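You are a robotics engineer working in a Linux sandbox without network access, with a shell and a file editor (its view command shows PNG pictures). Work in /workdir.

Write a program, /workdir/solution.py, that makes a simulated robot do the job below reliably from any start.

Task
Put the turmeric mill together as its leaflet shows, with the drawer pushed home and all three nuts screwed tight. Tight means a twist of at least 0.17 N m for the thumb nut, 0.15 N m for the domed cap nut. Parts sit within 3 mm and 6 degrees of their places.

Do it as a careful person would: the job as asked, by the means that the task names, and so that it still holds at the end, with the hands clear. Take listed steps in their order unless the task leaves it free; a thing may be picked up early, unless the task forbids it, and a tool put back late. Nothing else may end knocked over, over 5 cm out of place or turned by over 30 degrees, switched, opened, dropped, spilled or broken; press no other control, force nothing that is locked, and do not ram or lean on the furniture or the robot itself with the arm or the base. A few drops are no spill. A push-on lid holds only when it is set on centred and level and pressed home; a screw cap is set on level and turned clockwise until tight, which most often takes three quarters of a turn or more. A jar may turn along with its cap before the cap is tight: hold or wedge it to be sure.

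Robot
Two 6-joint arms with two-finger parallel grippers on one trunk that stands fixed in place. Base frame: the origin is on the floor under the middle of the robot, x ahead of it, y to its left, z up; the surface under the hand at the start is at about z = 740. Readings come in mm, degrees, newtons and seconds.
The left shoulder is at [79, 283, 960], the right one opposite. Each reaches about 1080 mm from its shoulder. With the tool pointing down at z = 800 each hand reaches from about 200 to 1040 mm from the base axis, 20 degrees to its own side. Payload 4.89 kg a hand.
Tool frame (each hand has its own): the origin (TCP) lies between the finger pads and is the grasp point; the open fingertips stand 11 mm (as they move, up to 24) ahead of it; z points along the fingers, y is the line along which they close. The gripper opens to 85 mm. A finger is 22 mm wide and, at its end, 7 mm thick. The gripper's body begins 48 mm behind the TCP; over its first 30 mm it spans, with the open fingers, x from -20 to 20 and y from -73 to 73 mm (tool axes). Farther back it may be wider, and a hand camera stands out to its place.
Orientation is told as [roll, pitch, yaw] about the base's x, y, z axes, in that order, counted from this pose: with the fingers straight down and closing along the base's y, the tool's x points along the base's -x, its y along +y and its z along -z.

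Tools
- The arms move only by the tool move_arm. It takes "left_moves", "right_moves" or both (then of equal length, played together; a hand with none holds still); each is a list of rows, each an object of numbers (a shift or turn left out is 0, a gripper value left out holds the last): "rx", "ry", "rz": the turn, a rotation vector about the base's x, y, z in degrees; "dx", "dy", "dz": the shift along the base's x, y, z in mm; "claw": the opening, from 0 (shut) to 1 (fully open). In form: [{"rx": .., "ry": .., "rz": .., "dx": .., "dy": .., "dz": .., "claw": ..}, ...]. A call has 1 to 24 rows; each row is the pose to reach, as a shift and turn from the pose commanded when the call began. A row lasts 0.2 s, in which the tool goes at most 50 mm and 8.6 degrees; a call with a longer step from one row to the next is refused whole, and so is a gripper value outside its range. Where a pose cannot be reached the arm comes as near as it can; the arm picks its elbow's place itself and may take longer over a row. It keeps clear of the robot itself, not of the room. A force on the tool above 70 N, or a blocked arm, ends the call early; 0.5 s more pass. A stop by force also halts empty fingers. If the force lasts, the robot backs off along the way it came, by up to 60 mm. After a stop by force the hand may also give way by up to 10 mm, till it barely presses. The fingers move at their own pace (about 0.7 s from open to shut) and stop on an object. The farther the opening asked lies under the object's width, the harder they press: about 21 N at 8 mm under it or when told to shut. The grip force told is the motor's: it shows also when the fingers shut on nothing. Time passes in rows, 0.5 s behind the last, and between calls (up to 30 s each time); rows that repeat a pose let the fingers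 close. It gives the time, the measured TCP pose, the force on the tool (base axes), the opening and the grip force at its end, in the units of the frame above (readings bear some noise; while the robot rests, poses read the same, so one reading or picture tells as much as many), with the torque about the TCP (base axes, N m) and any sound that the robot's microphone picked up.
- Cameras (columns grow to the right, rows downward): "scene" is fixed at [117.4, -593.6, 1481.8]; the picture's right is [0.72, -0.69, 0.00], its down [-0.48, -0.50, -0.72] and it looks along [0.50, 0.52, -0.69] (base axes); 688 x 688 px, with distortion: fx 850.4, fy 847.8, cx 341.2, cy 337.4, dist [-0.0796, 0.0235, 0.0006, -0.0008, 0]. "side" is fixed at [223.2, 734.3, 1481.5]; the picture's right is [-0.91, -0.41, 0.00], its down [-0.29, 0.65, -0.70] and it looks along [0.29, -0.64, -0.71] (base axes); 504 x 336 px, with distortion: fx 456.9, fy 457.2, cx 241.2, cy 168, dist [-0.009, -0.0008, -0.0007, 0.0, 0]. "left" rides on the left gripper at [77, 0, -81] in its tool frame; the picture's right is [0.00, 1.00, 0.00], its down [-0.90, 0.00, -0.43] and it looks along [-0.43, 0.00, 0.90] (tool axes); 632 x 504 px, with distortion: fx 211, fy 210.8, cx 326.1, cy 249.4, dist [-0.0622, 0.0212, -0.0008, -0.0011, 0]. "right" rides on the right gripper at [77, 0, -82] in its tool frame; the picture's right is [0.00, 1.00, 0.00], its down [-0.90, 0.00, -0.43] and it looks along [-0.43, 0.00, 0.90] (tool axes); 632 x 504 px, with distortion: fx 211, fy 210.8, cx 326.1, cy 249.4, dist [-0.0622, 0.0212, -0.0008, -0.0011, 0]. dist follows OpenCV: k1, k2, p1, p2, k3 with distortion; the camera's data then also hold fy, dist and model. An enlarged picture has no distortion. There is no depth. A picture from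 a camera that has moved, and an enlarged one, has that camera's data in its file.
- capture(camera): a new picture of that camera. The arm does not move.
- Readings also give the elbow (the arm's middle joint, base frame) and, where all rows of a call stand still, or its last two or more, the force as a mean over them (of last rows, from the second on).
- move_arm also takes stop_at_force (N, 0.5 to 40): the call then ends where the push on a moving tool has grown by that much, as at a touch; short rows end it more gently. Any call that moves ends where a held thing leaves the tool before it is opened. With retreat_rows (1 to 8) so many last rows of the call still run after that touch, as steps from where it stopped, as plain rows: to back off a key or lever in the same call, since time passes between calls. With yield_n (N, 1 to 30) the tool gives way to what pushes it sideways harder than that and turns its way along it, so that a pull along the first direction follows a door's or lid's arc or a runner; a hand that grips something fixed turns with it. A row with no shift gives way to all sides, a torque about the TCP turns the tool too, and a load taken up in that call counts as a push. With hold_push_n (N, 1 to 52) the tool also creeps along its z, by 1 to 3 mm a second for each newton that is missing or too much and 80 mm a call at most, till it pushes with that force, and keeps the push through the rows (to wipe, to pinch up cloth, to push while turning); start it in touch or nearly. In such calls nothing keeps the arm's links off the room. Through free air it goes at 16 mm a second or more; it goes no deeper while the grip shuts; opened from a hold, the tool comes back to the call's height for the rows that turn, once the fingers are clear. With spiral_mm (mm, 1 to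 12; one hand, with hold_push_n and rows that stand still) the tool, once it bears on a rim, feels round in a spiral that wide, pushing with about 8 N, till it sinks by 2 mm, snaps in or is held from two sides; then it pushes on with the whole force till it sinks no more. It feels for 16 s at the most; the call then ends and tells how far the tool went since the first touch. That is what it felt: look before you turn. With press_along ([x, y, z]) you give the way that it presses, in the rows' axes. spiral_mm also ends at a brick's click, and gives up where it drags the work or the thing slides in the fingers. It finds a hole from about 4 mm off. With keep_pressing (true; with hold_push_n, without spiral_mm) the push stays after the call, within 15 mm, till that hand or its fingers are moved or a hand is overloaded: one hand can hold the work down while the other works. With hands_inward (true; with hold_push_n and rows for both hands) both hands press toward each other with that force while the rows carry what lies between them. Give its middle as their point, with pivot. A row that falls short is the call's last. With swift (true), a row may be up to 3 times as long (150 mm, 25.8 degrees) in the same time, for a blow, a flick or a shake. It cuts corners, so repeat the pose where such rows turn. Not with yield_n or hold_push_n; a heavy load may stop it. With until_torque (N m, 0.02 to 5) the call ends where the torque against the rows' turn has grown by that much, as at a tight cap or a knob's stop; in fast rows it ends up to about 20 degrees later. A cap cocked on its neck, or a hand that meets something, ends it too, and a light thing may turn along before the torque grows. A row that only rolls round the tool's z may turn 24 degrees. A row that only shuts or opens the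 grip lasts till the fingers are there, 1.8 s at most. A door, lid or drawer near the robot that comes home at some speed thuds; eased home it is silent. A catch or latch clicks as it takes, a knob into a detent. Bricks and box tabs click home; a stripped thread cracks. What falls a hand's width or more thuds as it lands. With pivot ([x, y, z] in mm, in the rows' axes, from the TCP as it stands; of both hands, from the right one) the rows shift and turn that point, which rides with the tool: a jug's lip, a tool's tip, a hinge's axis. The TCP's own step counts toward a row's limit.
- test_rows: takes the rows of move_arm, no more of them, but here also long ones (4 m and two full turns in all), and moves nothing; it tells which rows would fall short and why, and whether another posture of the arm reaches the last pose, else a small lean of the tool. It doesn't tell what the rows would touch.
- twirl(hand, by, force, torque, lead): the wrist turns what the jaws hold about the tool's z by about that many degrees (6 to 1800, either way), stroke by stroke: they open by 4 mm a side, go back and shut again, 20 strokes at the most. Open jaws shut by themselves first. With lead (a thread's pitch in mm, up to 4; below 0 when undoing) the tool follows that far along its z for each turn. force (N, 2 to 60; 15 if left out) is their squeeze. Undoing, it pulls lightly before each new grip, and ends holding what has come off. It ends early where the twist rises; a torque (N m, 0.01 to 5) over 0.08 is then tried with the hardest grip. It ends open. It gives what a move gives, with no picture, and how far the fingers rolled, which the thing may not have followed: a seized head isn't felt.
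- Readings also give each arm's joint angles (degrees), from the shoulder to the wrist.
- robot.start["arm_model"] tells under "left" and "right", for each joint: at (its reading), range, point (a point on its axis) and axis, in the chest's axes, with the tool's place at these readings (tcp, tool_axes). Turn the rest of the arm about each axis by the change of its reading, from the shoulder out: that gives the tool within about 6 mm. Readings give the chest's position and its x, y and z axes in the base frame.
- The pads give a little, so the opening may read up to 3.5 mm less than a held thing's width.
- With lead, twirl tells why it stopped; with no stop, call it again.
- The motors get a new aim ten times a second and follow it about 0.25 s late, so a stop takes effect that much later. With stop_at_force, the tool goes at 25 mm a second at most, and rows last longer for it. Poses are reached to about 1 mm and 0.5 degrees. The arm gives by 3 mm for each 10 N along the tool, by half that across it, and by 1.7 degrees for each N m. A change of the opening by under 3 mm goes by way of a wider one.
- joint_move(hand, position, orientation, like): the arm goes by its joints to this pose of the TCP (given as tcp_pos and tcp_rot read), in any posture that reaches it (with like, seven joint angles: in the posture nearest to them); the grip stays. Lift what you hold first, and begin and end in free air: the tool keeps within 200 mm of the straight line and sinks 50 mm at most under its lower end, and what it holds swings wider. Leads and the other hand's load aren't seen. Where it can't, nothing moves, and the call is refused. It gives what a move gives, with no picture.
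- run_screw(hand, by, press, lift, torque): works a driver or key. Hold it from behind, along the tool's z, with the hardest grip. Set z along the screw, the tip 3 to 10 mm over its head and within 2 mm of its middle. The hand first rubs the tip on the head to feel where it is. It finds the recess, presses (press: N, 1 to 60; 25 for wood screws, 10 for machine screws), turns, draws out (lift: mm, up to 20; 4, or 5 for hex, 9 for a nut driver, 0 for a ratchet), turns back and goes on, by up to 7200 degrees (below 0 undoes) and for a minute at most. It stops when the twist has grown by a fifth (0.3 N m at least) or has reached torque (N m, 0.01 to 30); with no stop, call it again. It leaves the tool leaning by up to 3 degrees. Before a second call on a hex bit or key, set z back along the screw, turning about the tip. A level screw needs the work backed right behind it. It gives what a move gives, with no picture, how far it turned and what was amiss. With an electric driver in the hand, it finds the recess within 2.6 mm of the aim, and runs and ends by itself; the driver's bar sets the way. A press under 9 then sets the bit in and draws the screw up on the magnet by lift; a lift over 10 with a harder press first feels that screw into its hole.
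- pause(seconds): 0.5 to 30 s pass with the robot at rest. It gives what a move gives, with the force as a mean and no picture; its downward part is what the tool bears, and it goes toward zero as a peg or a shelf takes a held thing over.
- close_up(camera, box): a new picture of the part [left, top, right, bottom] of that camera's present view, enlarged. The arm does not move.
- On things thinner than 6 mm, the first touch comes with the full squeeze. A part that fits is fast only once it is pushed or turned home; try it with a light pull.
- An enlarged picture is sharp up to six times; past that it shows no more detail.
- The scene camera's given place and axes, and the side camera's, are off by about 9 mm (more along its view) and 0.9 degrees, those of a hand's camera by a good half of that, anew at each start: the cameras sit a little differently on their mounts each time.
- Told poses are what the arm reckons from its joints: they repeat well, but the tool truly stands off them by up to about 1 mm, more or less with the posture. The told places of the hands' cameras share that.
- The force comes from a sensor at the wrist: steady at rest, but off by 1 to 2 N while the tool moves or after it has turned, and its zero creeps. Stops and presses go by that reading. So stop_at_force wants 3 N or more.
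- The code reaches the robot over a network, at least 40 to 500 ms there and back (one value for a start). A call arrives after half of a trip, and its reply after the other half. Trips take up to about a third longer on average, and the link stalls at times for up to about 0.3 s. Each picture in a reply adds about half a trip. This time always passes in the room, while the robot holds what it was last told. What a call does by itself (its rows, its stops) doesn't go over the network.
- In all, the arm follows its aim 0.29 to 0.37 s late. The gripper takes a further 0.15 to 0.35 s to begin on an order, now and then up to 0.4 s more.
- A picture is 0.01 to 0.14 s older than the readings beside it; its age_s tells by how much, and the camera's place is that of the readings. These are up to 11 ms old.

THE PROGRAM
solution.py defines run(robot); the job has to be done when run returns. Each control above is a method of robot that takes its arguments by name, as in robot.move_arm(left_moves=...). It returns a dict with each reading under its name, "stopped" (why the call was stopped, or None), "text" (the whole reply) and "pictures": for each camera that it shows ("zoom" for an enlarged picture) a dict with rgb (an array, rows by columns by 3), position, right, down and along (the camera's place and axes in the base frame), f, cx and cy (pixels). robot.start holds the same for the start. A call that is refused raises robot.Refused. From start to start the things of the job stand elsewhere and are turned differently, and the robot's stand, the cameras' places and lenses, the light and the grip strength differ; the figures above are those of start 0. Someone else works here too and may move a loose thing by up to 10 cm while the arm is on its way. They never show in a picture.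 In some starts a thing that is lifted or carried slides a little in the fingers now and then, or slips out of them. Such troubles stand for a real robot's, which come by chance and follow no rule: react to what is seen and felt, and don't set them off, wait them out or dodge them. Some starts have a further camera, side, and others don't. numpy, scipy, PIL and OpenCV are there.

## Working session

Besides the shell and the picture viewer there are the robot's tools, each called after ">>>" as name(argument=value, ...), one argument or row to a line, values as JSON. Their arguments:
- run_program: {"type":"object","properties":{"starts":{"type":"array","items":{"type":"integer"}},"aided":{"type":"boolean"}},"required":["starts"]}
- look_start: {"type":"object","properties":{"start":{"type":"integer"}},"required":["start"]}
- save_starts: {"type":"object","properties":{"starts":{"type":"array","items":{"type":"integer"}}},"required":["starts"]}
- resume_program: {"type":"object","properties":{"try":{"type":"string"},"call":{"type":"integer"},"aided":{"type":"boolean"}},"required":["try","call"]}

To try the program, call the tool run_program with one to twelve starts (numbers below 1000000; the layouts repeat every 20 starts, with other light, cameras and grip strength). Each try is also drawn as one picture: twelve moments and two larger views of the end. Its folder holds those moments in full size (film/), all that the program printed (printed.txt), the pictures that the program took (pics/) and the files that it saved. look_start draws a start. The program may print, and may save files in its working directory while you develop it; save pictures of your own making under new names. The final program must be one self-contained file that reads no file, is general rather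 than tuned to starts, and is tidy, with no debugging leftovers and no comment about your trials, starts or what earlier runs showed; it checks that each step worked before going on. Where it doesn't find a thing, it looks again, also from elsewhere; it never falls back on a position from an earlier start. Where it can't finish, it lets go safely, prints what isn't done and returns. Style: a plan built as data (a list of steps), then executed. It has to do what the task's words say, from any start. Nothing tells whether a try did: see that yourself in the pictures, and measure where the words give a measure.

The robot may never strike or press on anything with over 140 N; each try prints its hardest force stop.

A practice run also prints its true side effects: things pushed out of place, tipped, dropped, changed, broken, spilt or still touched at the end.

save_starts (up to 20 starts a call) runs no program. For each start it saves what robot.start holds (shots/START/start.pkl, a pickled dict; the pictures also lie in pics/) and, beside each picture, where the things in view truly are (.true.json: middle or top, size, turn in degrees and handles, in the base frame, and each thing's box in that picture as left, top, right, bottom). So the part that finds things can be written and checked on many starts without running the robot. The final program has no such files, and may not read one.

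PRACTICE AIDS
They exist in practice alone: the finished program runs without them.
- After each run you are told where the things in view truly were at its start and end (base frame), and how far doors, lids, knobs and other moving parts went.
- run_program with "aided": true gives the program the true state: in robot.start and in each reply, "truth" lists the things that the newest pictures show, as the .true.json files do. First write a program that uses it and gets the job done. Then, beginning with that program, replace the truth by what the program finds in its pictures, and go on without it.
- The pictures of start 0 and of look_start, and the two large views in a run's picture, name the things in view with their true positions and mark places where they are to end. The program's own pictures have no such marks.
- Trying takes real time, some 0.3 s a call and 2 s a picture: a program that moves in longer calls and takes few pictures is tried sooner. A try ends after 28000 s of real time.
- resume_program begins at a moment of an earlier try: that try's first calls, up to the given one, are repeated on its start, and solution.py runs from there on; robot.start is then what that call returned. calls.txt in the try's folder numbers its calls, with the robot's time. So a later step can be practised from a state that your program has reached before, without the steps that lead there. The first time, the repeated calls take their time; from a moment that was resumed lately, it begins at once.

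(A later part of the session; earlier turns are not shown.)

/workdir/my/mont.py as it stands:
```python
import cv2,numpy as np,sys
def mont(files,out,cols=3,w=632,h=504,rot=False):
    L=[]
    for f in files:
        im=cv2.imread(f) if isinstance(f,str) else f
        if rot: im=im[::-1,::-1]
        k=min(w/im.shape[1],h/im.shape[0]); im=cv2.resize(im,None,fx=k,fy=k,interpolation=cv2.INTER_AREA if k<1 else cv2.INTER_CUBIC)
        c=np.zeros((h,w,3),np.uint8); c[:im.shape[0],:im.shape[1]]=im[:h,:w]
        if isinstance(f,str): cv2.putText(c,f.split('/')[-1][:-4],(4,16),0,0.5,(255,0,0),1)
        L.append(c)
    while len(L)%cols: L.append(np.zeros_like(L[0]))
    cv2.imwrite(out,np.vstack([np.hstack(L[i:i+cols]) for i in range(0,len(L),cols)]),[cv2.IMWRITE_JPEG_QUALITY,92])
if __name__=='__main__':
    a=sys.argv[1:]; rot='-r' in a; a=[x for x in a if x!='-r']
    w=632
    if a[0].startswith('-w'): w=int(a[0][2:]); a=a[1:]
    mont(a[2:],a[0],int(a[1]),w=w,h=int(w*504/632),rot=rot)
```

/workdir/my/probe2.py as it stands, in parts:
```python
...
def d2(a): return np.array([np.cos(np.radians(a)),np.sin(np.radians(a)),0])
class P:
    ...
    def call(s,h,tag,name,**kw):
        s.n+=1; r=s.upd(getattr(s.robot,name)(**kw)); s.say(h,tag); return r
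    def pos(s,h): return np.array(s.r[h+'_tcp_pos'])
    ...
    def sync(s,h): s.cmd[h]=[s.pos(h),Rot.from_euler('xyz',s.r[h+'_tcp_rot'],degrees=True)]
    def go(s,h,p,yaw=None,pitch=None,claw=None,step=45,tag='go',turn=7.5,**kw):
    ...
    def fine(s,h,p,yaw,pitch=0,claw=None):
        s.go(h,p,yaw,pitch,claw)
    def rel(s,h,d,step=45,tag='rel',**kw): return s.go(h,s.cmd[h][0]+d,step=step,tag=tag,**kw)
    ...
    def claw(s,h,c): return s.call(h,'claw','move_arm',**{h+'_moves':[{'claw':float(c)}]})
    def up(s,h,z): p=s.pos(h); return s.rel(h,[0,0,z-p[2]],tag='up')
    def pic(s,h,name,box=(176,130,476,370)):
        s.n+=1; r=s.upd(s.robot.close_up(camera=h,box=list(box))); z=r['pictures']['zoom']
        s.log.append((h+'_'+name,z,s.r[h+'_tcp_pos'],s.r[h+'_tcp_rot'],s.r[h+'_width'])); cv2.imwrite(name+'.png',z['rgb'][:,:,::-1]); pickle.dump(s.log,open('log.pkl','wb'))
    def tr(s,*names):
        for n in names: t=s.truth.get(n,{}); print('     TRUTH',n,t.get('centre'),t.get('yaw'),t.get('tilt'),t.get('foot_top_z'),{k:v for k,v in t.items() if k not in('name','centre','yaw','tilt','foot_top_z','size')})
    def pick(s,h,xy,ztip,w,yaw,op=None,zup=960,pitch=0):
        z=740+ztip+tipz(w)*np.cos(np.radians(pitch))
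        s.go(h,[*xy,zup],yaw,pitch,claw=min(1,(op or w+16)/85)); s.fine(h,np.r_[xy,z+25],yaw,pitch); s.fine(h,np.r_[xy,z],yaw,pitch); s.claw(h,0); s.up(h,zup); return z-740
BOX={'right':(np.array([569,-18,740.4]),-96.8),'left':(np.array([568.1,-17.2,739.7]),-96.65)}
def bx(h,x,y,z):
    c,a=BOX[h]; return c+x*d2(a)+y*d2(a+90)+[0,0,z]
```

```bash
cd /workdir/my; R=../runs/011_start0; cut -c1-190 $R/printed.txt | head -75; python3 mont.py -r -w474 a.jpg 4 $R/{lid_held,lid_over,lid_in,lid_done,collar_held,collar_over,collar_in,collar_done,crank_held,crank_over,crank_in,crank_done,cap_held,cap_over,cap_on,cap_0}.png
```

```text
[450.5, 419.8, 1049.6] [-0.2, 0.1, 0.1] [415.8, -141.2, 1019.2] [-0.2, 0.2, -0.1]
     TRUTH burr shaft [568.0, -16.0, 863.0] -97.0 0 [800.0, 926.0] {}
     TRUTH mill hopper [569.0, -16.0, 844.0] -97.0 0 [818.0, 870.0] {}
1 go r 185.0 [560.0, -329.9, 1021.0] [0.0, 0.1, 0.0] F [-2.7, 0.3, 3.3] T [-0.03, -0.26, 0.07] w 85.3 0.0  
2 go l 187.0 [546.8, 311.9, 990.2] [-0.1, 0.2, 0.1] F [-0.8, 0.4, -0.4] T [-0.04, -0.13, -0.01] w 42.4 0.1  
3 go l 189.1 [546.8, 311.9, 803.3] [-0.2, 0.2, 0.1] F [-0.1, -0.1, 0.3] T [0.04, -0.04, 0.01] w 42.4 0.0  
4 go l 190.3 [546.6, 312.1, 778.6] [-0.2, 0.2, 0.1] F [-0.2, 0.0, 0.4] T [0.02, -0.06, -0.01] w 42.4 0.1  
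5 claw l 192.5 [546.6, 312.2, 778.6] [-0.2, 0.1, 0.1] F [-0.7, -0.1, 0.0] T [0.04, -0.11, 0.01] w 28.1 20.4  
6 up l 194.5 [546.5, 311.9, 989.8] [-0.2, 0.1, 0.1] F [-0.4, 0.3, -1.0] T [-0.04, -0.08, -0.03] w 28.1 20.2  
8 go l 197.8 [567.5, -17.6, 992.5] [-0.2, 0.1, 0.1] F [-0.6, -0.1, -0.5] T [0.02, -0.09, -0.01] w 28.1 20.7  
9 go l 199.0 [568.0, -17.3, 968.3] [-0.2, 0.1, 0.1] F [-0.5, 0.2, -0.5] T [-0.01, -0.09, -0.01] w 28.1 20.6  
11 rel l 204.1 [568.1, -17.2, 901.8] [-0.2, 0.1, 0.1] F [-0.6, 0.8, 3.3] T [-0.01, 0.06, 0.01] w 28.1 20.9  
     TRUTH hopper lid [568.0, -17.0, 876.0] 160.0 0 [863.0, 889.0] {}
     TRUTH burr shaft [568.0, -17.0, 863.0] -97.0 0 [800.0, 926.0] {}
13 claw l 206.4 [567.8, -17.1, 899.8] [-0.2, 0.1, 0.1] F [-0.2, 0.2, 0.0] T [-0.04, -0.02, 0.01] w 40.0 0.1  
14 up l 208.1 [567.9, -17.1, 1000.2] [-0.2, 0.0, 0.1] F [0.1, -0.1, -0.4] T [0.02, 0.02, -0.01] w 40.0 0.1  
     TRUTH hopper lid [568.0, -17.0, 876.0] 160.0 0 [863.0, 889.0] {}
     TRUTH burr shaft [568.0, -17.0, 863.0] -97.0 0 [800.0, 926.0] {}
16 go l 210.9 [707.8, 204.5, 990.1] [-0.3, 0.2, 0.0] F [0.1, 0.1, -0.1] T [-0.02, 0.02, 0.01] w 55.9 0.1  
17 go l 213.0 [708.4, 204.3, 791.0] [-0.2, 0.1, 0.1] F [0.5, 0.1, 0.3] T [-0.02, 0.06, -0.01] w 55.9 0.1  
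18 go l 214.2 [708.4, 203.9, 765.7] [-0.2, 0.1, 0.1] F [0.2, 0.4, -0.1] T [-0.06, 0.05, 0.01] w 55.9 0.1  
19 claw l 216.7 [708.2, 203.9, 765.9] [-0.2, 0.1, 0.1] F [0.0, -0.2, 0.1] T [0.02, 0.02, 0.02] w 40.0 21.1  
20 up l 218.7 [707.8, 203.8, 989.6] [-0.2, 0.2, 0.1] F [0.0, 0.3, -0.5] T [-0.04, 0.01, -0.01] w 40.0 20.8  
22 go l 221.5 [567.9, -17.2, 980.4] [-0.1, 0.1, 0.1] F [0.1, 0.5, -0.9] T [-0.06, 0.02, 0.0] w 40.0 21.3  
23 go l 222.8 [568.5, -17.2, 955.8] [-0.2, 0.1, 0.1] F [0.3, 0.1, -0.4] T [-0.01, 0.05, 0.02] w 40.0 20.8  
25 rel l 227.2 [568.4, -17.4, 915.2] [-0.2, 0.1, 0.1] F [-0.3, 0.2, 1.0] T [-0.01, -0.05, 0.0] w 40.0 20.5 STOP ['stopped in row 11 (left hand): the force on the tool changed by as much as w
     TRUTH grind collar [568.0, -17.0, 896.0] -127.0 0 [889.0, 902.0] {}
     TRUTH burr shaft [568.0, -17.0, 863.0] -97.0 0 [800.0, 926.0] {}
27 claw l 229.4 [568.4, -17.4, 915.2] [-0.2, 0.1, 0.1] F [0.2, 0.5, 0.4] T [-0.05, 0.03, 0.0] w 54.1 0.0  
28 up l 230.9 [568.4, -17.3, 999.8] [0.2, -0.3, 0.1] F [-0.3, 0.2, -0.4] T [-0.01, -0.04, 0.01] w 54.1 0.0  
     TRUTH grind collar [568.0, -17.0, 896.0] -127.0 0 [889.0, 902.0] {}
     TRUTH burr shaft [568.0, -17.0, 863.0] -97.0 0 [800.0, 926.0] {}
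30 go l 234.1 [400.6, 299.9, 999.4] [-0.1, -0.3, 0.1] F [-0.1, -0.1, 0.0] T [0.04, -0.03, 0.0] w 54.1 0.1  
31 go r 238.3 [706.5, -163.0, 901.0] [-0.2, 0.2, 114.1] F [-4.6, -2.0, 7.4] T [0.33, -0.39, 0.11] w 85.3 0.1  
32 go r 239.8 [706.9, -163.1, 991.0] [-0.2, 0.0, 114.0] F [-4.6, -1.5, 6.8] T [0.24, -0.4, 0.08] w 31.7 0.0  
33 go r 241.8 [706.3, -163.1, 791.7] [0.0, 0.1, 114.0] F [-4.0, -2.3, 7.2] T [0.36, -0.32, 0.13] w 31.7 0.1  
34 go r 243.1 [706.8, -162.8, 766.8] [0.0, 0.1, 114.0] F [-4.6, -1.4, 7.4] T [0.25, -0.4, 0.11] w 31.7 0.1  
35 claw r 245.0 [706.8, -162.9, 766.3] [-0.1, 0.1, 114.0] F [-4.6, -1.5, 7.7] T [0.27, -0.37, 0.12] w 14.0 20.4  
36 up r 247.0 [706.4, -163.7, 989.8] [0.0, 0.1, 114.0] F [-4.5, -2.0, 6.5] T [0.3, -0.38, 0.11] w 14.0 21.2  
     TRUTH mill crank [701.0, -151.0, 982.0] 114.0 0 [964.0, 1001.0] {}
     TRUTH burr shaft [568.0, -17.0, 863.0] -97.0 0 [800.0, 926.0] {}
crank yaw -97.0
38 go r 251.7 [636.4, -102.3, 985.3] [0.0, 0.1, 8.3] F [-2.2, -1.4, 2.9] T [0.2, -0.18, 0.08] w 14.0 20.9  
39 go r 255.7 [566.5, -41.8, 982.1] [0.0, 0.1, -97.0] F [0.0, 0.8, -0.4] T [-0.13, -0.01, 0.02] w 14.0 20.7  
40 go r 256.9 [566.0, -42.6, 957.2] [0.0, 0.1, -96.9] F [-0.4, 1.0, 0.4] T [-0.16, -0.06, 0.06] w 14.0 20.6  
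42 rel r 261.7 [566.3, -41.8, 929.6] [-0.1, 0.1, -96.9] F [-0.3, -0.2, -0.9] T [0.04, 0.0, 0.0] w 14.0 21.1 STOP ['stopped in row 15 (right hand): the force on the tool changed by as much as
     TRUTH mill crank [564.0, -54.0, 922.0] -97.0 0 [903.0, 941.0] {}
     TRUTH burr shaft [568.0, -16.0, 863.0] -97.0 0 [800.0, 926.0] {}
44 claw r 263.9 [566.3, -41.8, 929.6] [-0.1, 0.1, -96.9] F [-0.3, 0.5, -1.0] T [-0.06, -0.03, 0.0] w 32.5 0.0  
45 up r 265.3 [566.2, -41.7, 1010.0] [0.0, 0.1, -96.9] F [-0.6, -0.2, -1.3] T [0.07, -0.08, -0.03] w 32.5 0.1  
     TRUTH mill crank [563.0, -60.0, 914.0] -96.0 17 [882.0, 947.0] {}
     TRUTH burr shaft [568.0, -18.0, 863.0] -97.0 1 [800.0, 927.0] {}
47 go r 269.5 [559.6, -330.3, 1019.8] [0.0, -0.3, -0.2] F [-1.9, -0.5, 2.3] T [0.12, -0.15, 0.02] w 32.5 0.0  
     TRUTH domed cap nut [401.0, 110.0, 750.0] -54.0 0 [740.0, 761.0] {}
48 go l 271.5 [400.5, 109.5, 989.7] [0.5, -0.2, 0.1] F [0.0, 0.2, -0.3] T [-0.03, 0.0, 0.0] w 40.0 0.1  
49 go l 273.6 [400.5, 109.8, 793.1] [0.3, -0.1, 0.1] F [0.0, 0.0, -0.1] T [-0.01, 0.0, 0.0] w 40.0 0.0  
50 go l 274.8 [400.9, 109.7, 768.9] [0.2, -0.2, 0.1] F [0.1, 0.3, 0.3] T [-0.05, 0.04, 0.0] w 40.0 0.0  
51 claw l 276.4 [400.9, 109.8, 768.8] [0.2, -0.2, 0.1] F [-0.3, 0.6, 0.0] T [-0.06, -0.01, 0.0] w 23.9 21.2  
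52 up l 278.4 [400.5, 110.1, 990.4] [0.2, -0.2, 0.1] F [-0.1, 0.5, -0.9] T [-0.06, -0.02, -0.02] w 23.9 20.9  
54 go l 281.1 [568.4, -17.4, 982.9] [0.2, -0.2, 0.0] F [-0.7, 0.7, -0.9] T [-0.11, -0.1, -0.01] w 23.9 20.2  
55 go l 282.2 [568.3, -16.8, 958.1] [0.2, -0.2, 0.1] F [0.0, 0.3, -0.2] T [-0.03, 0.01, 0.01] w 23.9 21.2  
57 rel l 285.1 [568.3, -17.2, 954.8] [0.2, -0.2, 0.1] F [-0.2, 0.1, 1.1] T [0.0, -0.05, 0.01] w 23.9 20.7 STOP ['stopped in row 7 (left hand): the force on the tool changed by as much as was
     TRUTH domed cap nut [568.0, -17.0, 937.0] -55.0 0 [926.0, 947.0] {}
     TRUTH mill crank [563.0, -60.0, 914.0] -96.0 17 [882.0, 947.0] {}
     TRUTH burr shaft [568.0, -18.0, 863.0] -97.0 2 [800.0, 927.0] {}
59 strokes l 292.8 [568.1, -17.3, 954.9] [0.3, -0.3, 0.1] F [0.0, 0.1, 0.1] T [-0.02, -0.01, 0.02] w 32.8 0.0  
     TRUTH domed cap nut [290.0, 123.0, 751.0] 105.0 157 [735.0, 766.0] {}
     TRUTH mill crank [566.0, -61.0, 914.0] -95.0 17 [881.0, 947.0] {}
     TRUTH burr shaft [569.0, -18.0, 863.0] -95.0 2 [800.0, 927.0] {}
61 strokes l 301.1 [567.9, -17.6, 954.8] [0.3, -0.4, 0.2] F [-0.1, 0.2, 0.0] T [-0.02, -0.01, -0.01] w 32.8 0.0  
     TRUTH domed cap nut [290.0, 123.0, 751.0] 105.0 157 [735.0, 766.0] {}
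     TRUTH mill crank [566.0, -61.0, 914.0] -95.0 17 [881.0, 947.0] {}
     TRUTH burr shaft [569.0, -18.0, 863.0] -95.0 2 [800.0, 927.0] {}
63 strokes l 309.6 [568.0, -17.6, 954.3] [0.1, -0.2, 0.1] F [-0.3, 0.2, -0.1] T [-0.02, -0.04, -0.01] w 32.8 0.0  
     TRUTH domed cap nut [290.0, 123.0, 751.0] 105.0 157 [735.0, 766.0] {}
```

View /workdir/my/a.jpg

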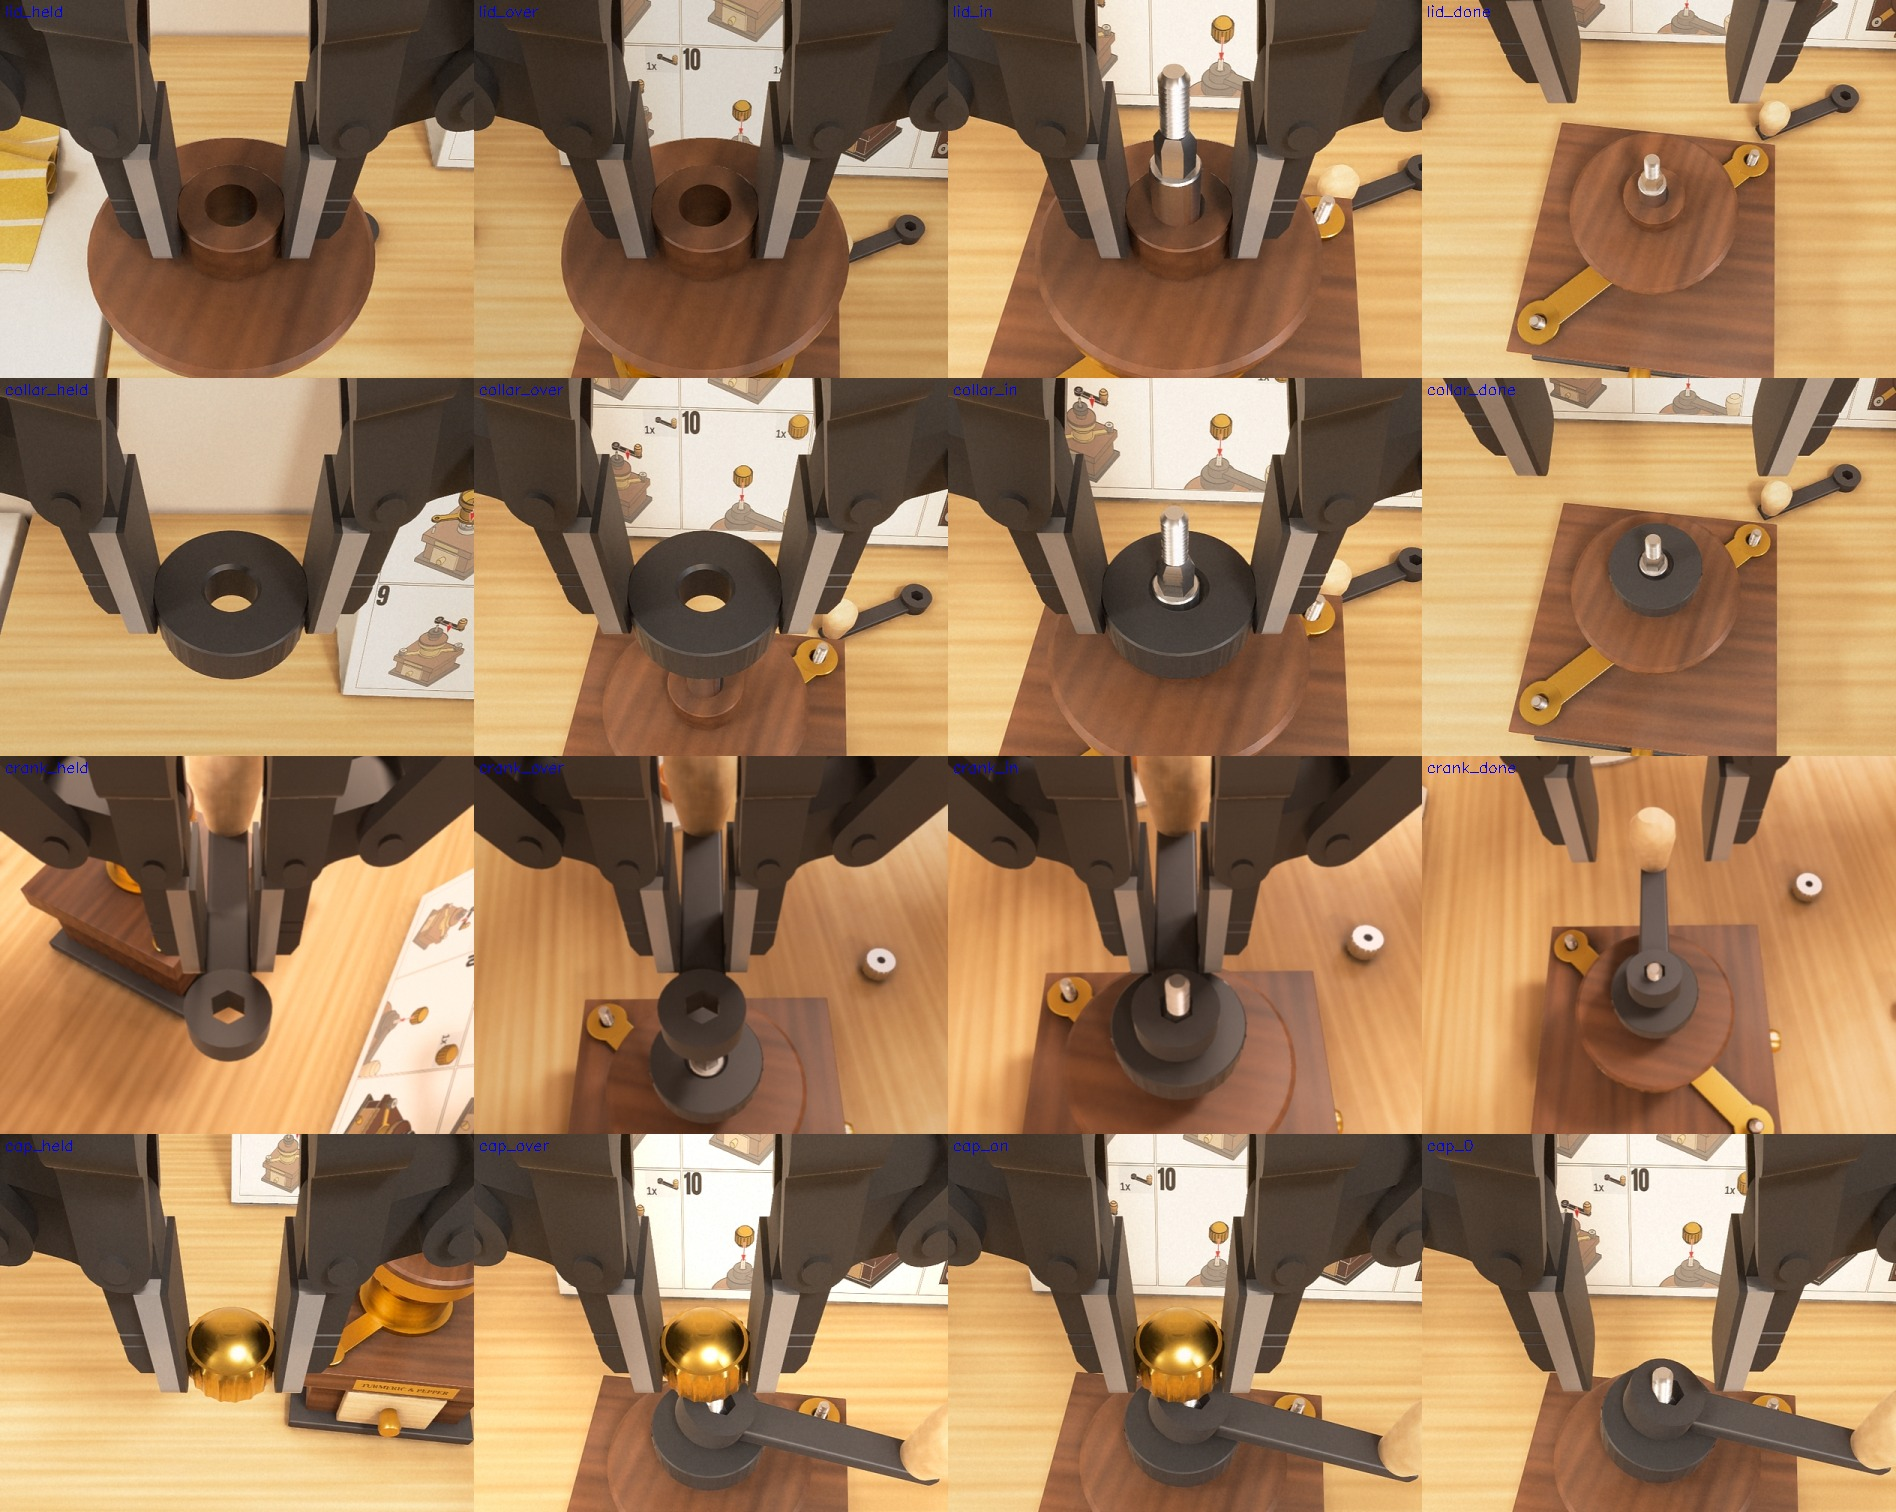

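```bash
cd /workdir
cat my/probe2.py > solution.py; cat >> solution.py <<'E'
def strokes(s,h,n,ang,op,dz=0,**kw):
    k=int(np.ceil(ang/24)); rows=[]; z=0
    for i in range(n):
        rows+=[dict(rz=0.,dz=z,claw=0.)]+[dict(rz=-ang*j/k,dz=z) for j in range(1,k+1)]+[dict(rz=-ang,dz=z,claw=op/85)]+[dict(rz=-ang*j/k,dz=z) for j in range(k-1,-1,-1)]
    return s.call(h,'strokes','move_arm',**{h+'_moves':rows},**kw)
def run(robot):
    s=P(robot); h='right'; a=BOX[h][1]; B=(216,200,436,376)
    p0=s.pos(h); r=s.rel(h,[0,0,-8],step=1,stop_at_force=15); print(r['text'][-400:]); s.pic(h,'pressed',B); s.tr('mill crank','burr shaft')
    s.go(h,p0+[0,0,3]); s.pic(h,'pulled',B); s.tr('mill crank','burr shaft'); s.go(h,p0+[0,0,-.5])
    for cy in np.linspace(-97,90,5)[1:]:
        c0=cy-46.75; rows=[]
        for j in range(1,8):
            d=24*(d2(c0+46.75*j/7)-d2(c0)); rows.append(dict(dx=d[0],dy=d[1],rz=46.75*j/7))
        s.call(h,'arc','move_arm',right_moves=rows)
    s.sync(h); s.pic(h,'turned',B); s.tr('mill crank','burr shaft')
    h='left'; K=bx(h,0,0,190)+76*d2(90); ax=np.array([0,-np.sin(np.radians(60)),-.5]); K=K-ax*14
    s.go(h,K-ax*130,-90,60,claw=45/85); s.pic(h,'b_far',(116,100,536,436)); s.go(h,K,-90,60,step=20,stop_at_force=6); print(s.r['left_joint angles'],s.r['left_elbow']); s.claw(h,0); s.pic(h,'b_hold',B); s.tr('mill crank','burr shaft')
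    h='right'; s.claw(h,32/85); s.up(h,1010); s.pic(h,'crank_done',(216,150,436,326)); s.tr('mill crank','burr shaft')
    z=s.pick(h,(401.5,109.5),4,24,60,zup=990)
    s.go(h,bx(h,0,0,215+z),190); s.go(h,bx(h,0,0,190+z),190); s.pic(h,'cap_over',B)
    r=s.rel(h,[0,0,-16],step=1,stop_at_force=4); s.pic(h,'cap_on',B); s.tr('domed cap nut','mill crank','burr shaft')
    if s.pos(h)[2]-z-740>184: return
    for k in range(5):
        strokes(s,h,1,216,33); print(s.r['left_contact_force'],s.r['left_ft_torque']); s.rel(h,[0,0,-.6])
        if k%2==0: s.pic(h,f'cap_{k}',B); s.tr('domed cap nut','mill crank','burr shaft')
E
```

```text
(no output)
```

>>> resume_program(
  try="011_start0",
  call=153,
  aided=true,
)

```text
start 0: the program ran to its end; ended at 352 s after 41 calls; force stops 0; side effects: ml crank is still touched; picture: runs/012_start0/film.png
truly, at the start (base frame, mm): mill box middle [568.0, -17.0, 787.0], turned -97.0 degrees; mill drawer middle [603.0, 161.0, 761.0], turned -9.0 degrees; ring burr middle [437.0, 213.0, 755.0], turned 56.0 degrees; burr shaft middle [729.0, 121.0, 803.0], turned -95.0 degrees; mill hopper middle [541.0, -196.0, 766.0], turned -96.0 degrees; hopper lid middle [547.0, 312.0, 753.0], turned 160.0 degrees; grind collar middle [708.0, 204.0, 746.0], turned -127.0 degrees; mill crank middle [701.0, -150.0, 758.0], turned 114.0 degrees; thumb nut middle [357.0, -22.0, 748.0], turned 46.0 degrees; thumb nut middle [415.0, -140.0, 748.0], turned 44.0 degrees; domed cap nut middle [446.0, 17.0, 750.0], turned -54.0 degrees; compress cloth middle [773.0, 625.0, 749.0], its own corners [[662.0, 769.0, 741.0], [856.0, 767.0, 744.0], [868.0, 497.0, 741.0], [669.0, 489.0, 741.0]], 45% lying open; day turntable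 middle [590.0, -425.0, 767.0], turned -90.0 degrees; mill leaflet middle [874.0, -99.0, 873.0], turned -92.0 degrees
truly, at the end (base frame, mm): mill box middle [568.0, -17.0, 787.0], turned -97.0 degrees; mill drawer middle [537.0, -13.0, 773.0], turned -97.0 degrees; burr shaft middle [568.0, -18.0, 863.0], turned 75.0 degrees; mill hopper middle [569.0, -17.0, 844.0], turned -97.0 degrees; hopper lid middle [568.0, -17.0, 876.0], turned 159.0 degrees; grind collar middle [568.0, -17.0, 896.0], turned -129.0 degrees; mill crank middle [568.0, 22.0, 920.0], turned 90.0 degrees; thumb nut middle [357.0, -22.0, 748.0], turned 46.0 degrees; thumb nut middle [415.0, -140.0, 748.0], turned 44.0 degrees; domed cap nut middle [568.0, -18.0, 927.0], turned 103.0 degrees; mill leaflet middle [874.0, -99.0, 873.0], turned -92.0 degrees
 -0.34, 0.06] w 23.7 20.8  
25 go r 310.3 [569.3, -18.0, 959.2] [-0.1, 0.0, -170.1] F [-3.8, -2.6, 7.1] T [0.41, -0.24, 0.06] w 23.7 21.1  
27 rel r 314.8 [569.3, -18.6, 948.3] [-0.1, 0.0, -170.1] F [0.0, -0.7, 0.5] T [0.1, -0.02, 0.0] w 23.1 20.7 STOP ['stopped in row 14 (right hand): the force on the tool changed by as much as was asked']
     TRUTH domed cap nut [568.0, -18.0, 930.0] 80.0 0 [919.0, 941.0] {}
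     TRUTH mill crank [568.0, 22.0, 920.0] 90.0 6 [897.0, 944.0] {}
     TRUTH burr shaft [568.0, -18.0, 863.0] 76.0 0 [800.0, 926.0] {}
29 strokes r 320.6 [568.8, -17.6, 947.6] [-0.1, -0.1, -169.7] F [-0.4, -0.2, -0.9] T [0.06, -0.07, 0.01] w 33.3 0.0  
[0.0, 0.7, -0.1] [0.01, -0.01, 0.0]
30 rel r 321.8 [568.8, -17.6, 947.8] [-0.1, 0.0, -169.9] F [-0.3, 0.3, -0.2] T [0.0, -0.03, 0.01] w 33.3 0.0  
     TRUTH domed cap nut [568.0, -18.0, 929.0] -129.0 0 [919.0, 940.0] {}
     TRUTH mill crank [568.0, 22.0, 920.0] 90.0 5 [897.0, 943.0] {}
     TRUTH burr shaft [568.0, -18.0, 863.0] 73.0 0 [800.0, 926.0] {}
32 strokes r 328.2 [569.3, -17.8, 947.5] [0.3, -0.1, -169.9] F [-0.1, -0.2, -0.2] T [0.05, -0.03, 0.01] w 33.3 0.0  
[-0.2, 0.7, -0.1] [0.01, -0.02, 0.0]
33 rel r 329.4 [569.3, -17.8, 947.5] [0.3, -0.1, -170.1] F [0.1, 0.0, -0.2] T [0.02, 0.0, 0.01] w 33.3 0.1  
34 strokes r 335.5 [569.2, -17.7, 947.1] [-0.1, -0.1, -169.9] F [-0.8, -0.5, -0.1] T [0.1, -0.11, 0.01] w 33.3 0.1  
[-0.5, 0.5, 0.1] [0.03, -0.01, 0.02]
35 rel r 336.7 [568.8, -17.4, 946.1] [0.0, -0.1, -169.9] F [-0.6, -0.5, 0.1] T [0.1, -0.09, 0.01] w 33.3 0.1  
     TRUTH domed cap nut [568.0, -18.0, 928.0] 163.0 0 [918.0, 939.0] {}
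     TRUTH mill crank [568.0, 22.0, 920.0] 90.0 5 [897.0, 943.0] {}
     TRUTH burr shaft [568.0, -18.0, 863.0] 74.0 0 [800.0, 926.0] {}
37 strokes r 343.0 [569.5, -17.2, 946.7] [0.3, 0.0, -169.5] F [-0.5, -0.3, 0.5] T [0.07, -0.07, 0.02] w 32.8 0.0  
[-0.3, 0.5, 0.0] [0.03, 0.01, -0.01]
38 rel r 344.3 [569.3, -17.5, 945.6] [0.3, 0.0, -169.7] F [-0.3, -0.5, 0.0] T [0.1, -0.06, 0.03] w 32.8 0.1  
39 strokes r 350.3 [569.3, -17.9, 945.3] [0.4, 0.0, -169.9] F [0.0, 0.1, 0.4] T [0.02, 0.0, -0.01] w 33.3 0.1  
[-0.2, 0.7, -0.1] [-0.02, 0.02, -0.03]
40 rel r 351.5 [569.3, -18.0, 945.3] [0.3, 0.0, -170.1] F [0.0, -0.1, -0.1] T [0.02, 0.01, -0.01] w 33.3 0.0  
     TRUTH domed cap nut [568.0, -18.0, 927.0] 103.0 0 [917.0, 938.0] {}
     TRUTH mill crank [568.0, 22.0, 920.0] 90.0 5 [897.0, 942.0] {}
     TRUTH burr shaft [568.0, -18.0, 863.0] 75.0 0 [800.0, 926.0] {}
```

```bash
cd /workdir/my; R=../runs/012_start0; cut -c1-260 $R/printed.txt | head -85; python3 mont.py -r -w474 a.jpg 4 $R/{pressed,pulled,turned,b_far,b_hold,crank_done,cap_over,cap_on,cap_0,cap_2,cap_4}.png
```

```text
1 rel r 264.3 [566.6, -41.8, 926.7] [0.0, 0.4, -96.9] F [-1.4, -1.3, 10.8] T [0.09, 0.14, 0.03] w 14.0 21.0  
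, -96.9]
right_contact_force: [-1.4, -1.3, 10.8]
right_ft_torque: [0.09, 0.14, 0.03]
right_width: 14.0
right_gripper_force: 21.0
right_joint angles: [24.4, 23.5, 0.0, 94.2, 117.9, 89.7, 121.3]
right_elbow: [211.1, -344.1, 1350.1]
right joints allow a turn about the tool's z of: [50.0, -290.0]
chest position: [-0.4, -0.2, 960.0]
chest axes: [[1.0, 0.0, 0.0002], [0.0, 1.0, 0.0], [-0.0002, 0.0, 1.0]]
     TRUTH mill crank [564.0, -56.0, 918.0] -97.0 6 [895.0, 942.0] {}
     TRUTH burr shaft [568.0, -16.0, 863.0] -97.0 0 [800.0, 926.0] {}
3 go r 266.2 [566.5, -42.1, 932.4] [-0.1, 0.1, -96.9] F [0.1, 0.2, -1.1] T [-0.01, 0.06, -0.04] w 14.0 20.9  
     TRUTH mill crank [564.0, -56.0, 924.0] -97.0 6 [901.0, 948.0] {}
     TRUTH burr shaft [568.0, -16.0, 863.0] -97.0 0 [800.0, 926.0] {}
5 go r 268.0 [566.5, -41.9, 929.3] [-0.1, 0.1, -96.9] F [-0.2, 0.2, 0.0] T [-0.02, -0.02, 0.01] w 14.0 20.7  
6 arc r 270.4 [584.3, -36.6, 929.1] [0.0, -0.2, -50.3] F [-1.0, -1.4, 1.8] T [0.16, -0.1, 0.0] w 14.0 21.1  
7 arc r 272.8 [593.3, -19.2, 929.0] [-0.3, -0.1, -3.5] F [-1.2, -1.1, 2.6] T [0.15, -0.11, 0.03] w 14.0 21.1  
8 arc r 275.4 [586.0, -1.2, 928.9] [0.0, 0.0, 43.1] F [-2.2, -2.2, 3.0] T [0.41, -0.19, 0.05] w 14.0 20.9  
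9 arc r 277.8 [568.9, 6.2, 928.6] [0.0, -0.1, 89.8] F [-4.0, -2.0, 5.7] T [0.41, -0.28, 0.04] w 14.0 20.6  
     TRUTH mill crank [569.0, 21.0, 921.0] 90.0 6 [897.0, 944.0] {}
     TRUTH burr shaft [568.0, -18.0, 863.0] 71.0 0 [800.0, 926.0] {}
11 go l 282.4 [567.8, 182.7, 1002.1] [0.2, -60.2, -90.2] F [0.6, 3.1, -0.9] T [-0.38, 0.07, -0.13] w 45.2 0.0  
13 go l 289.1 [567.7, 71.3, 936.7] [0.1, -60.1, -90.0] F [-0.1, 0.2, 0.3] T [0.02, -0.03, 0.02] w 45.2 0.0  
[0.5, 21.6, 0.0, 118.3, 141.0, 29.9, -88.8] [216.0, 411.9, 1355.0]
14 claw l 290.9 [567.8, 71.4, 936.7] [0.2, -60.2, -90.1] F [0.8, 0.1, 1.1] T [0.06, -0.02, 0.03] w 23.7 20.4  
     TRUTH mill crank [568.0, 21.0, 921.0] 90.0 6 [897.0, 944.0] {}
     TRUTH burr shaft [568.0, -18.0, 863.0] 75.0 0 [800.0, 926.0] {}
16 claw r 293.2 [568.8, 6.3, 928.8] [0.1, 0.0, 89.9] F [-3.3, -2.0, 6.1] T [0.33, -0.24, 0.05] w 32.5 0.2  
17 up r 294.6 [568.8, 6.1, 1010.6] [0.0, 0.0, 89.9] F [-3.8, -2.1, 5.2] T [0.34, -0.28, 0.05] w 32.5 0.1  
     TRUTH mill crank [568.0, 21.0, 921.0] 90.0 6 [897.0, 944.0] {}
     TRUTH burr shaft [568.0, -18.0, 863.0] 75.0 0 [800.0, 926.0] {}
19 go r 297.2 [401.3, 110.0, 990.4] [0.0, 0.0, 60.2] F [-1.8, -2.3, 5.8] T [0.42, -0.04, 0.06] w 40.3 0.0  
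20 go r 299.3 [401.3, 109.1, 793.1] [0.0, 0.1, 60.2] F [-3.1, -1.6, 5.8] T [0.29, -0.24, 0.08] w 40.3 0.2  
21 go r 300.6 [401.8, 109.4, 768.7] [0.0, 0.0, 60.2] F [-3.0, -2.1, 6.0] T [0.33, -0.24, 0.05] w 40.3 0.1  
22 claw r 302.4 [401.7, 109.4, 768.7] [0.0, 0.0, 60.2] F [-3.3, -1.6, 5.8] T [0.28, -0.23, 0.06] w 23.7 20.8  
23 up r 304.5 [401.4, 109.2, 989.9] [0.0, 0.0, 60.2] F [-3.0, -2.1, 4.9] T [0.36, -0.22, 0.06] w 23.7 20.6  
24 go r 309.1 [569.0, -18.3, 984.0] [-0.1, 0.0, -170.0] F [-4.5, -2.8, 7.0] T [0.44, -0.34, 0.06] w 23.7 20.8  
25 go r 310.3 [569.3, -18.0, 959.2] [-0.1, 0.0, -170.1] F [-3.8, -2.6, 7.1] T [0.41, -0.24, 0.06] w 23.7 21.1  
27 rel r 314.8 [569.3, -18.6, 948.3] [-0.1, 0.0, -170.1] F [0.0, -0.7, 0.5] T [0.1, -0.02, 0.0] w 23.1 20.7 STOP ['stopped in row 14 (right hand): the force on the tool changed by as much as was asked']
     TRUTH domed cap nut [568.0, -18.0, 930.0] 80.0 0 [919.0, 941.0] {}
     TRUTH mill crank [568.0, 22.0, 920.0] 90.0 6 [897.0, 944.0] {}
     TRUTH burr shaft [568.0, -18.0, 863.0] 76.0 0 [800.0, 926.0] {}
29 strokes r 320.6 [568.8, -17.6, 947.6] [-0.1, -0.1, -169.7] F [-0.4, -0.2, -0.9] T [0.06, -0.07, 0.01] w 33.3 0.0  
[0.0, 0.7, -0.1] [0.01, -0.01, 0.0]
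30 rel r 321.8 [568.8, -17.6, 947.8] [-0.1, 0.0, -169.9] F [-0.3, 0.3, -0.2] T [0.0, -0.03, 0.01] w 33.3 0.0  
     TRUTH domed cap nut [568.0, -18.0, 929.0] -129.0 0 [919.0, 940.0] {}
     TRUTH mill crank [568.0, 22.0, 920.0] 90.0 5 [897.0, 943.0] {}
     TRUTH burr shaft [568.0, -18.0, 863.0] 73.0 0 [800.0, 926.0] {}
32 strokes r 328.2 [569.3, -17.8, 947.5] [0.3, -0.1, -169.9] F [-0.1, -0.2, -0.2] T [0.05, -0.03, 0.01] w 33.3 0.0  
[-0.2, 0.7, -0.1] [0.01, -0.02, 0.0]
33 rel r 329.4 [569.3, -17.8, 947.5] [0.3, -0.1, -170.1] F [0.1, 0.0, -0.2] T [0.02, 0.0, 0.01] w 33.3 0.1  
34 strokes r 335.5 [569.2, -17.7, 947.1] [-0.1, -0.1, -169.9] F [-0.8, -0.5, -0.1] T [0.1, -0.11, 0.01] w 33.3 0.1  
[-0.5, 0.5, 0.1] [0.03, -0.01, 0.02]
35 rel r 336.7 [568.8, -17.4, 946.1] [0.0, -0.1, -169.9] F [-0.6, -0.5, 0.1] T [0.1, -0.09, 0.01] w 33.3 0.1  
     TRUTH domed cap nut [568.0, -18.0, 928.0] 163.0 0 [918.0, 939.0] {}
     TRUTH mill crank [568.0, 22.0, 920.0] 90.0 5 [897.0, 943.0] {}
     TRUTH burr shaft [568.0, -18.0, 863.0] 74.0 0 [800.0, 926.0] {}
37 strokes r 343.0 [569.5, -17.2, 946.7] [0.3, 0.0, -169.5] F [-0.5, -0.3, 0.5] T [0.07, -0.07, 0.02] w 32.8 0.0  
[-0.3, 0.5, 0.0] [0.03, 0.01, -0.01]
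38 rel r 344.3 [569.3, -17.5, 945.6] [0.3, 0.0, -169.7] F [-0.3, -0.5, 0.0] T [0.1, -0.06, 0.03] w 32.8 0.1  
39 strokes r 350.3 [569.3, -17.9, 945.3] [0.4, 0.0, -169.9] F [0.0, 0.1, 0.4] T [0.02, 0.0, -0.01] w 33.3 0.1  
[-0.2, 0.7, -0.1] [-0.02, 0.02, -0.03]
40 rel r 351.5 [569.3, -18.0, 945.3] [0.3, 0.0, -170.1] F [0.0, -0.1, -0.1] T [0.02, 0.01, -0.01] w 33.3 0.0  
     TRUTH domed cap nut [568.0, -18.0, 927.0] 103.0 0 [917.0, 938.0] {}
     TRUTH mill crank [568.0, 22.0, 920.0] 90.0 5 [897.0, 942.0] {}
     TRUTH burr shaft [568.0, -18.0, 863.0] 75.0 0 [800.0, 926.0] {}
```

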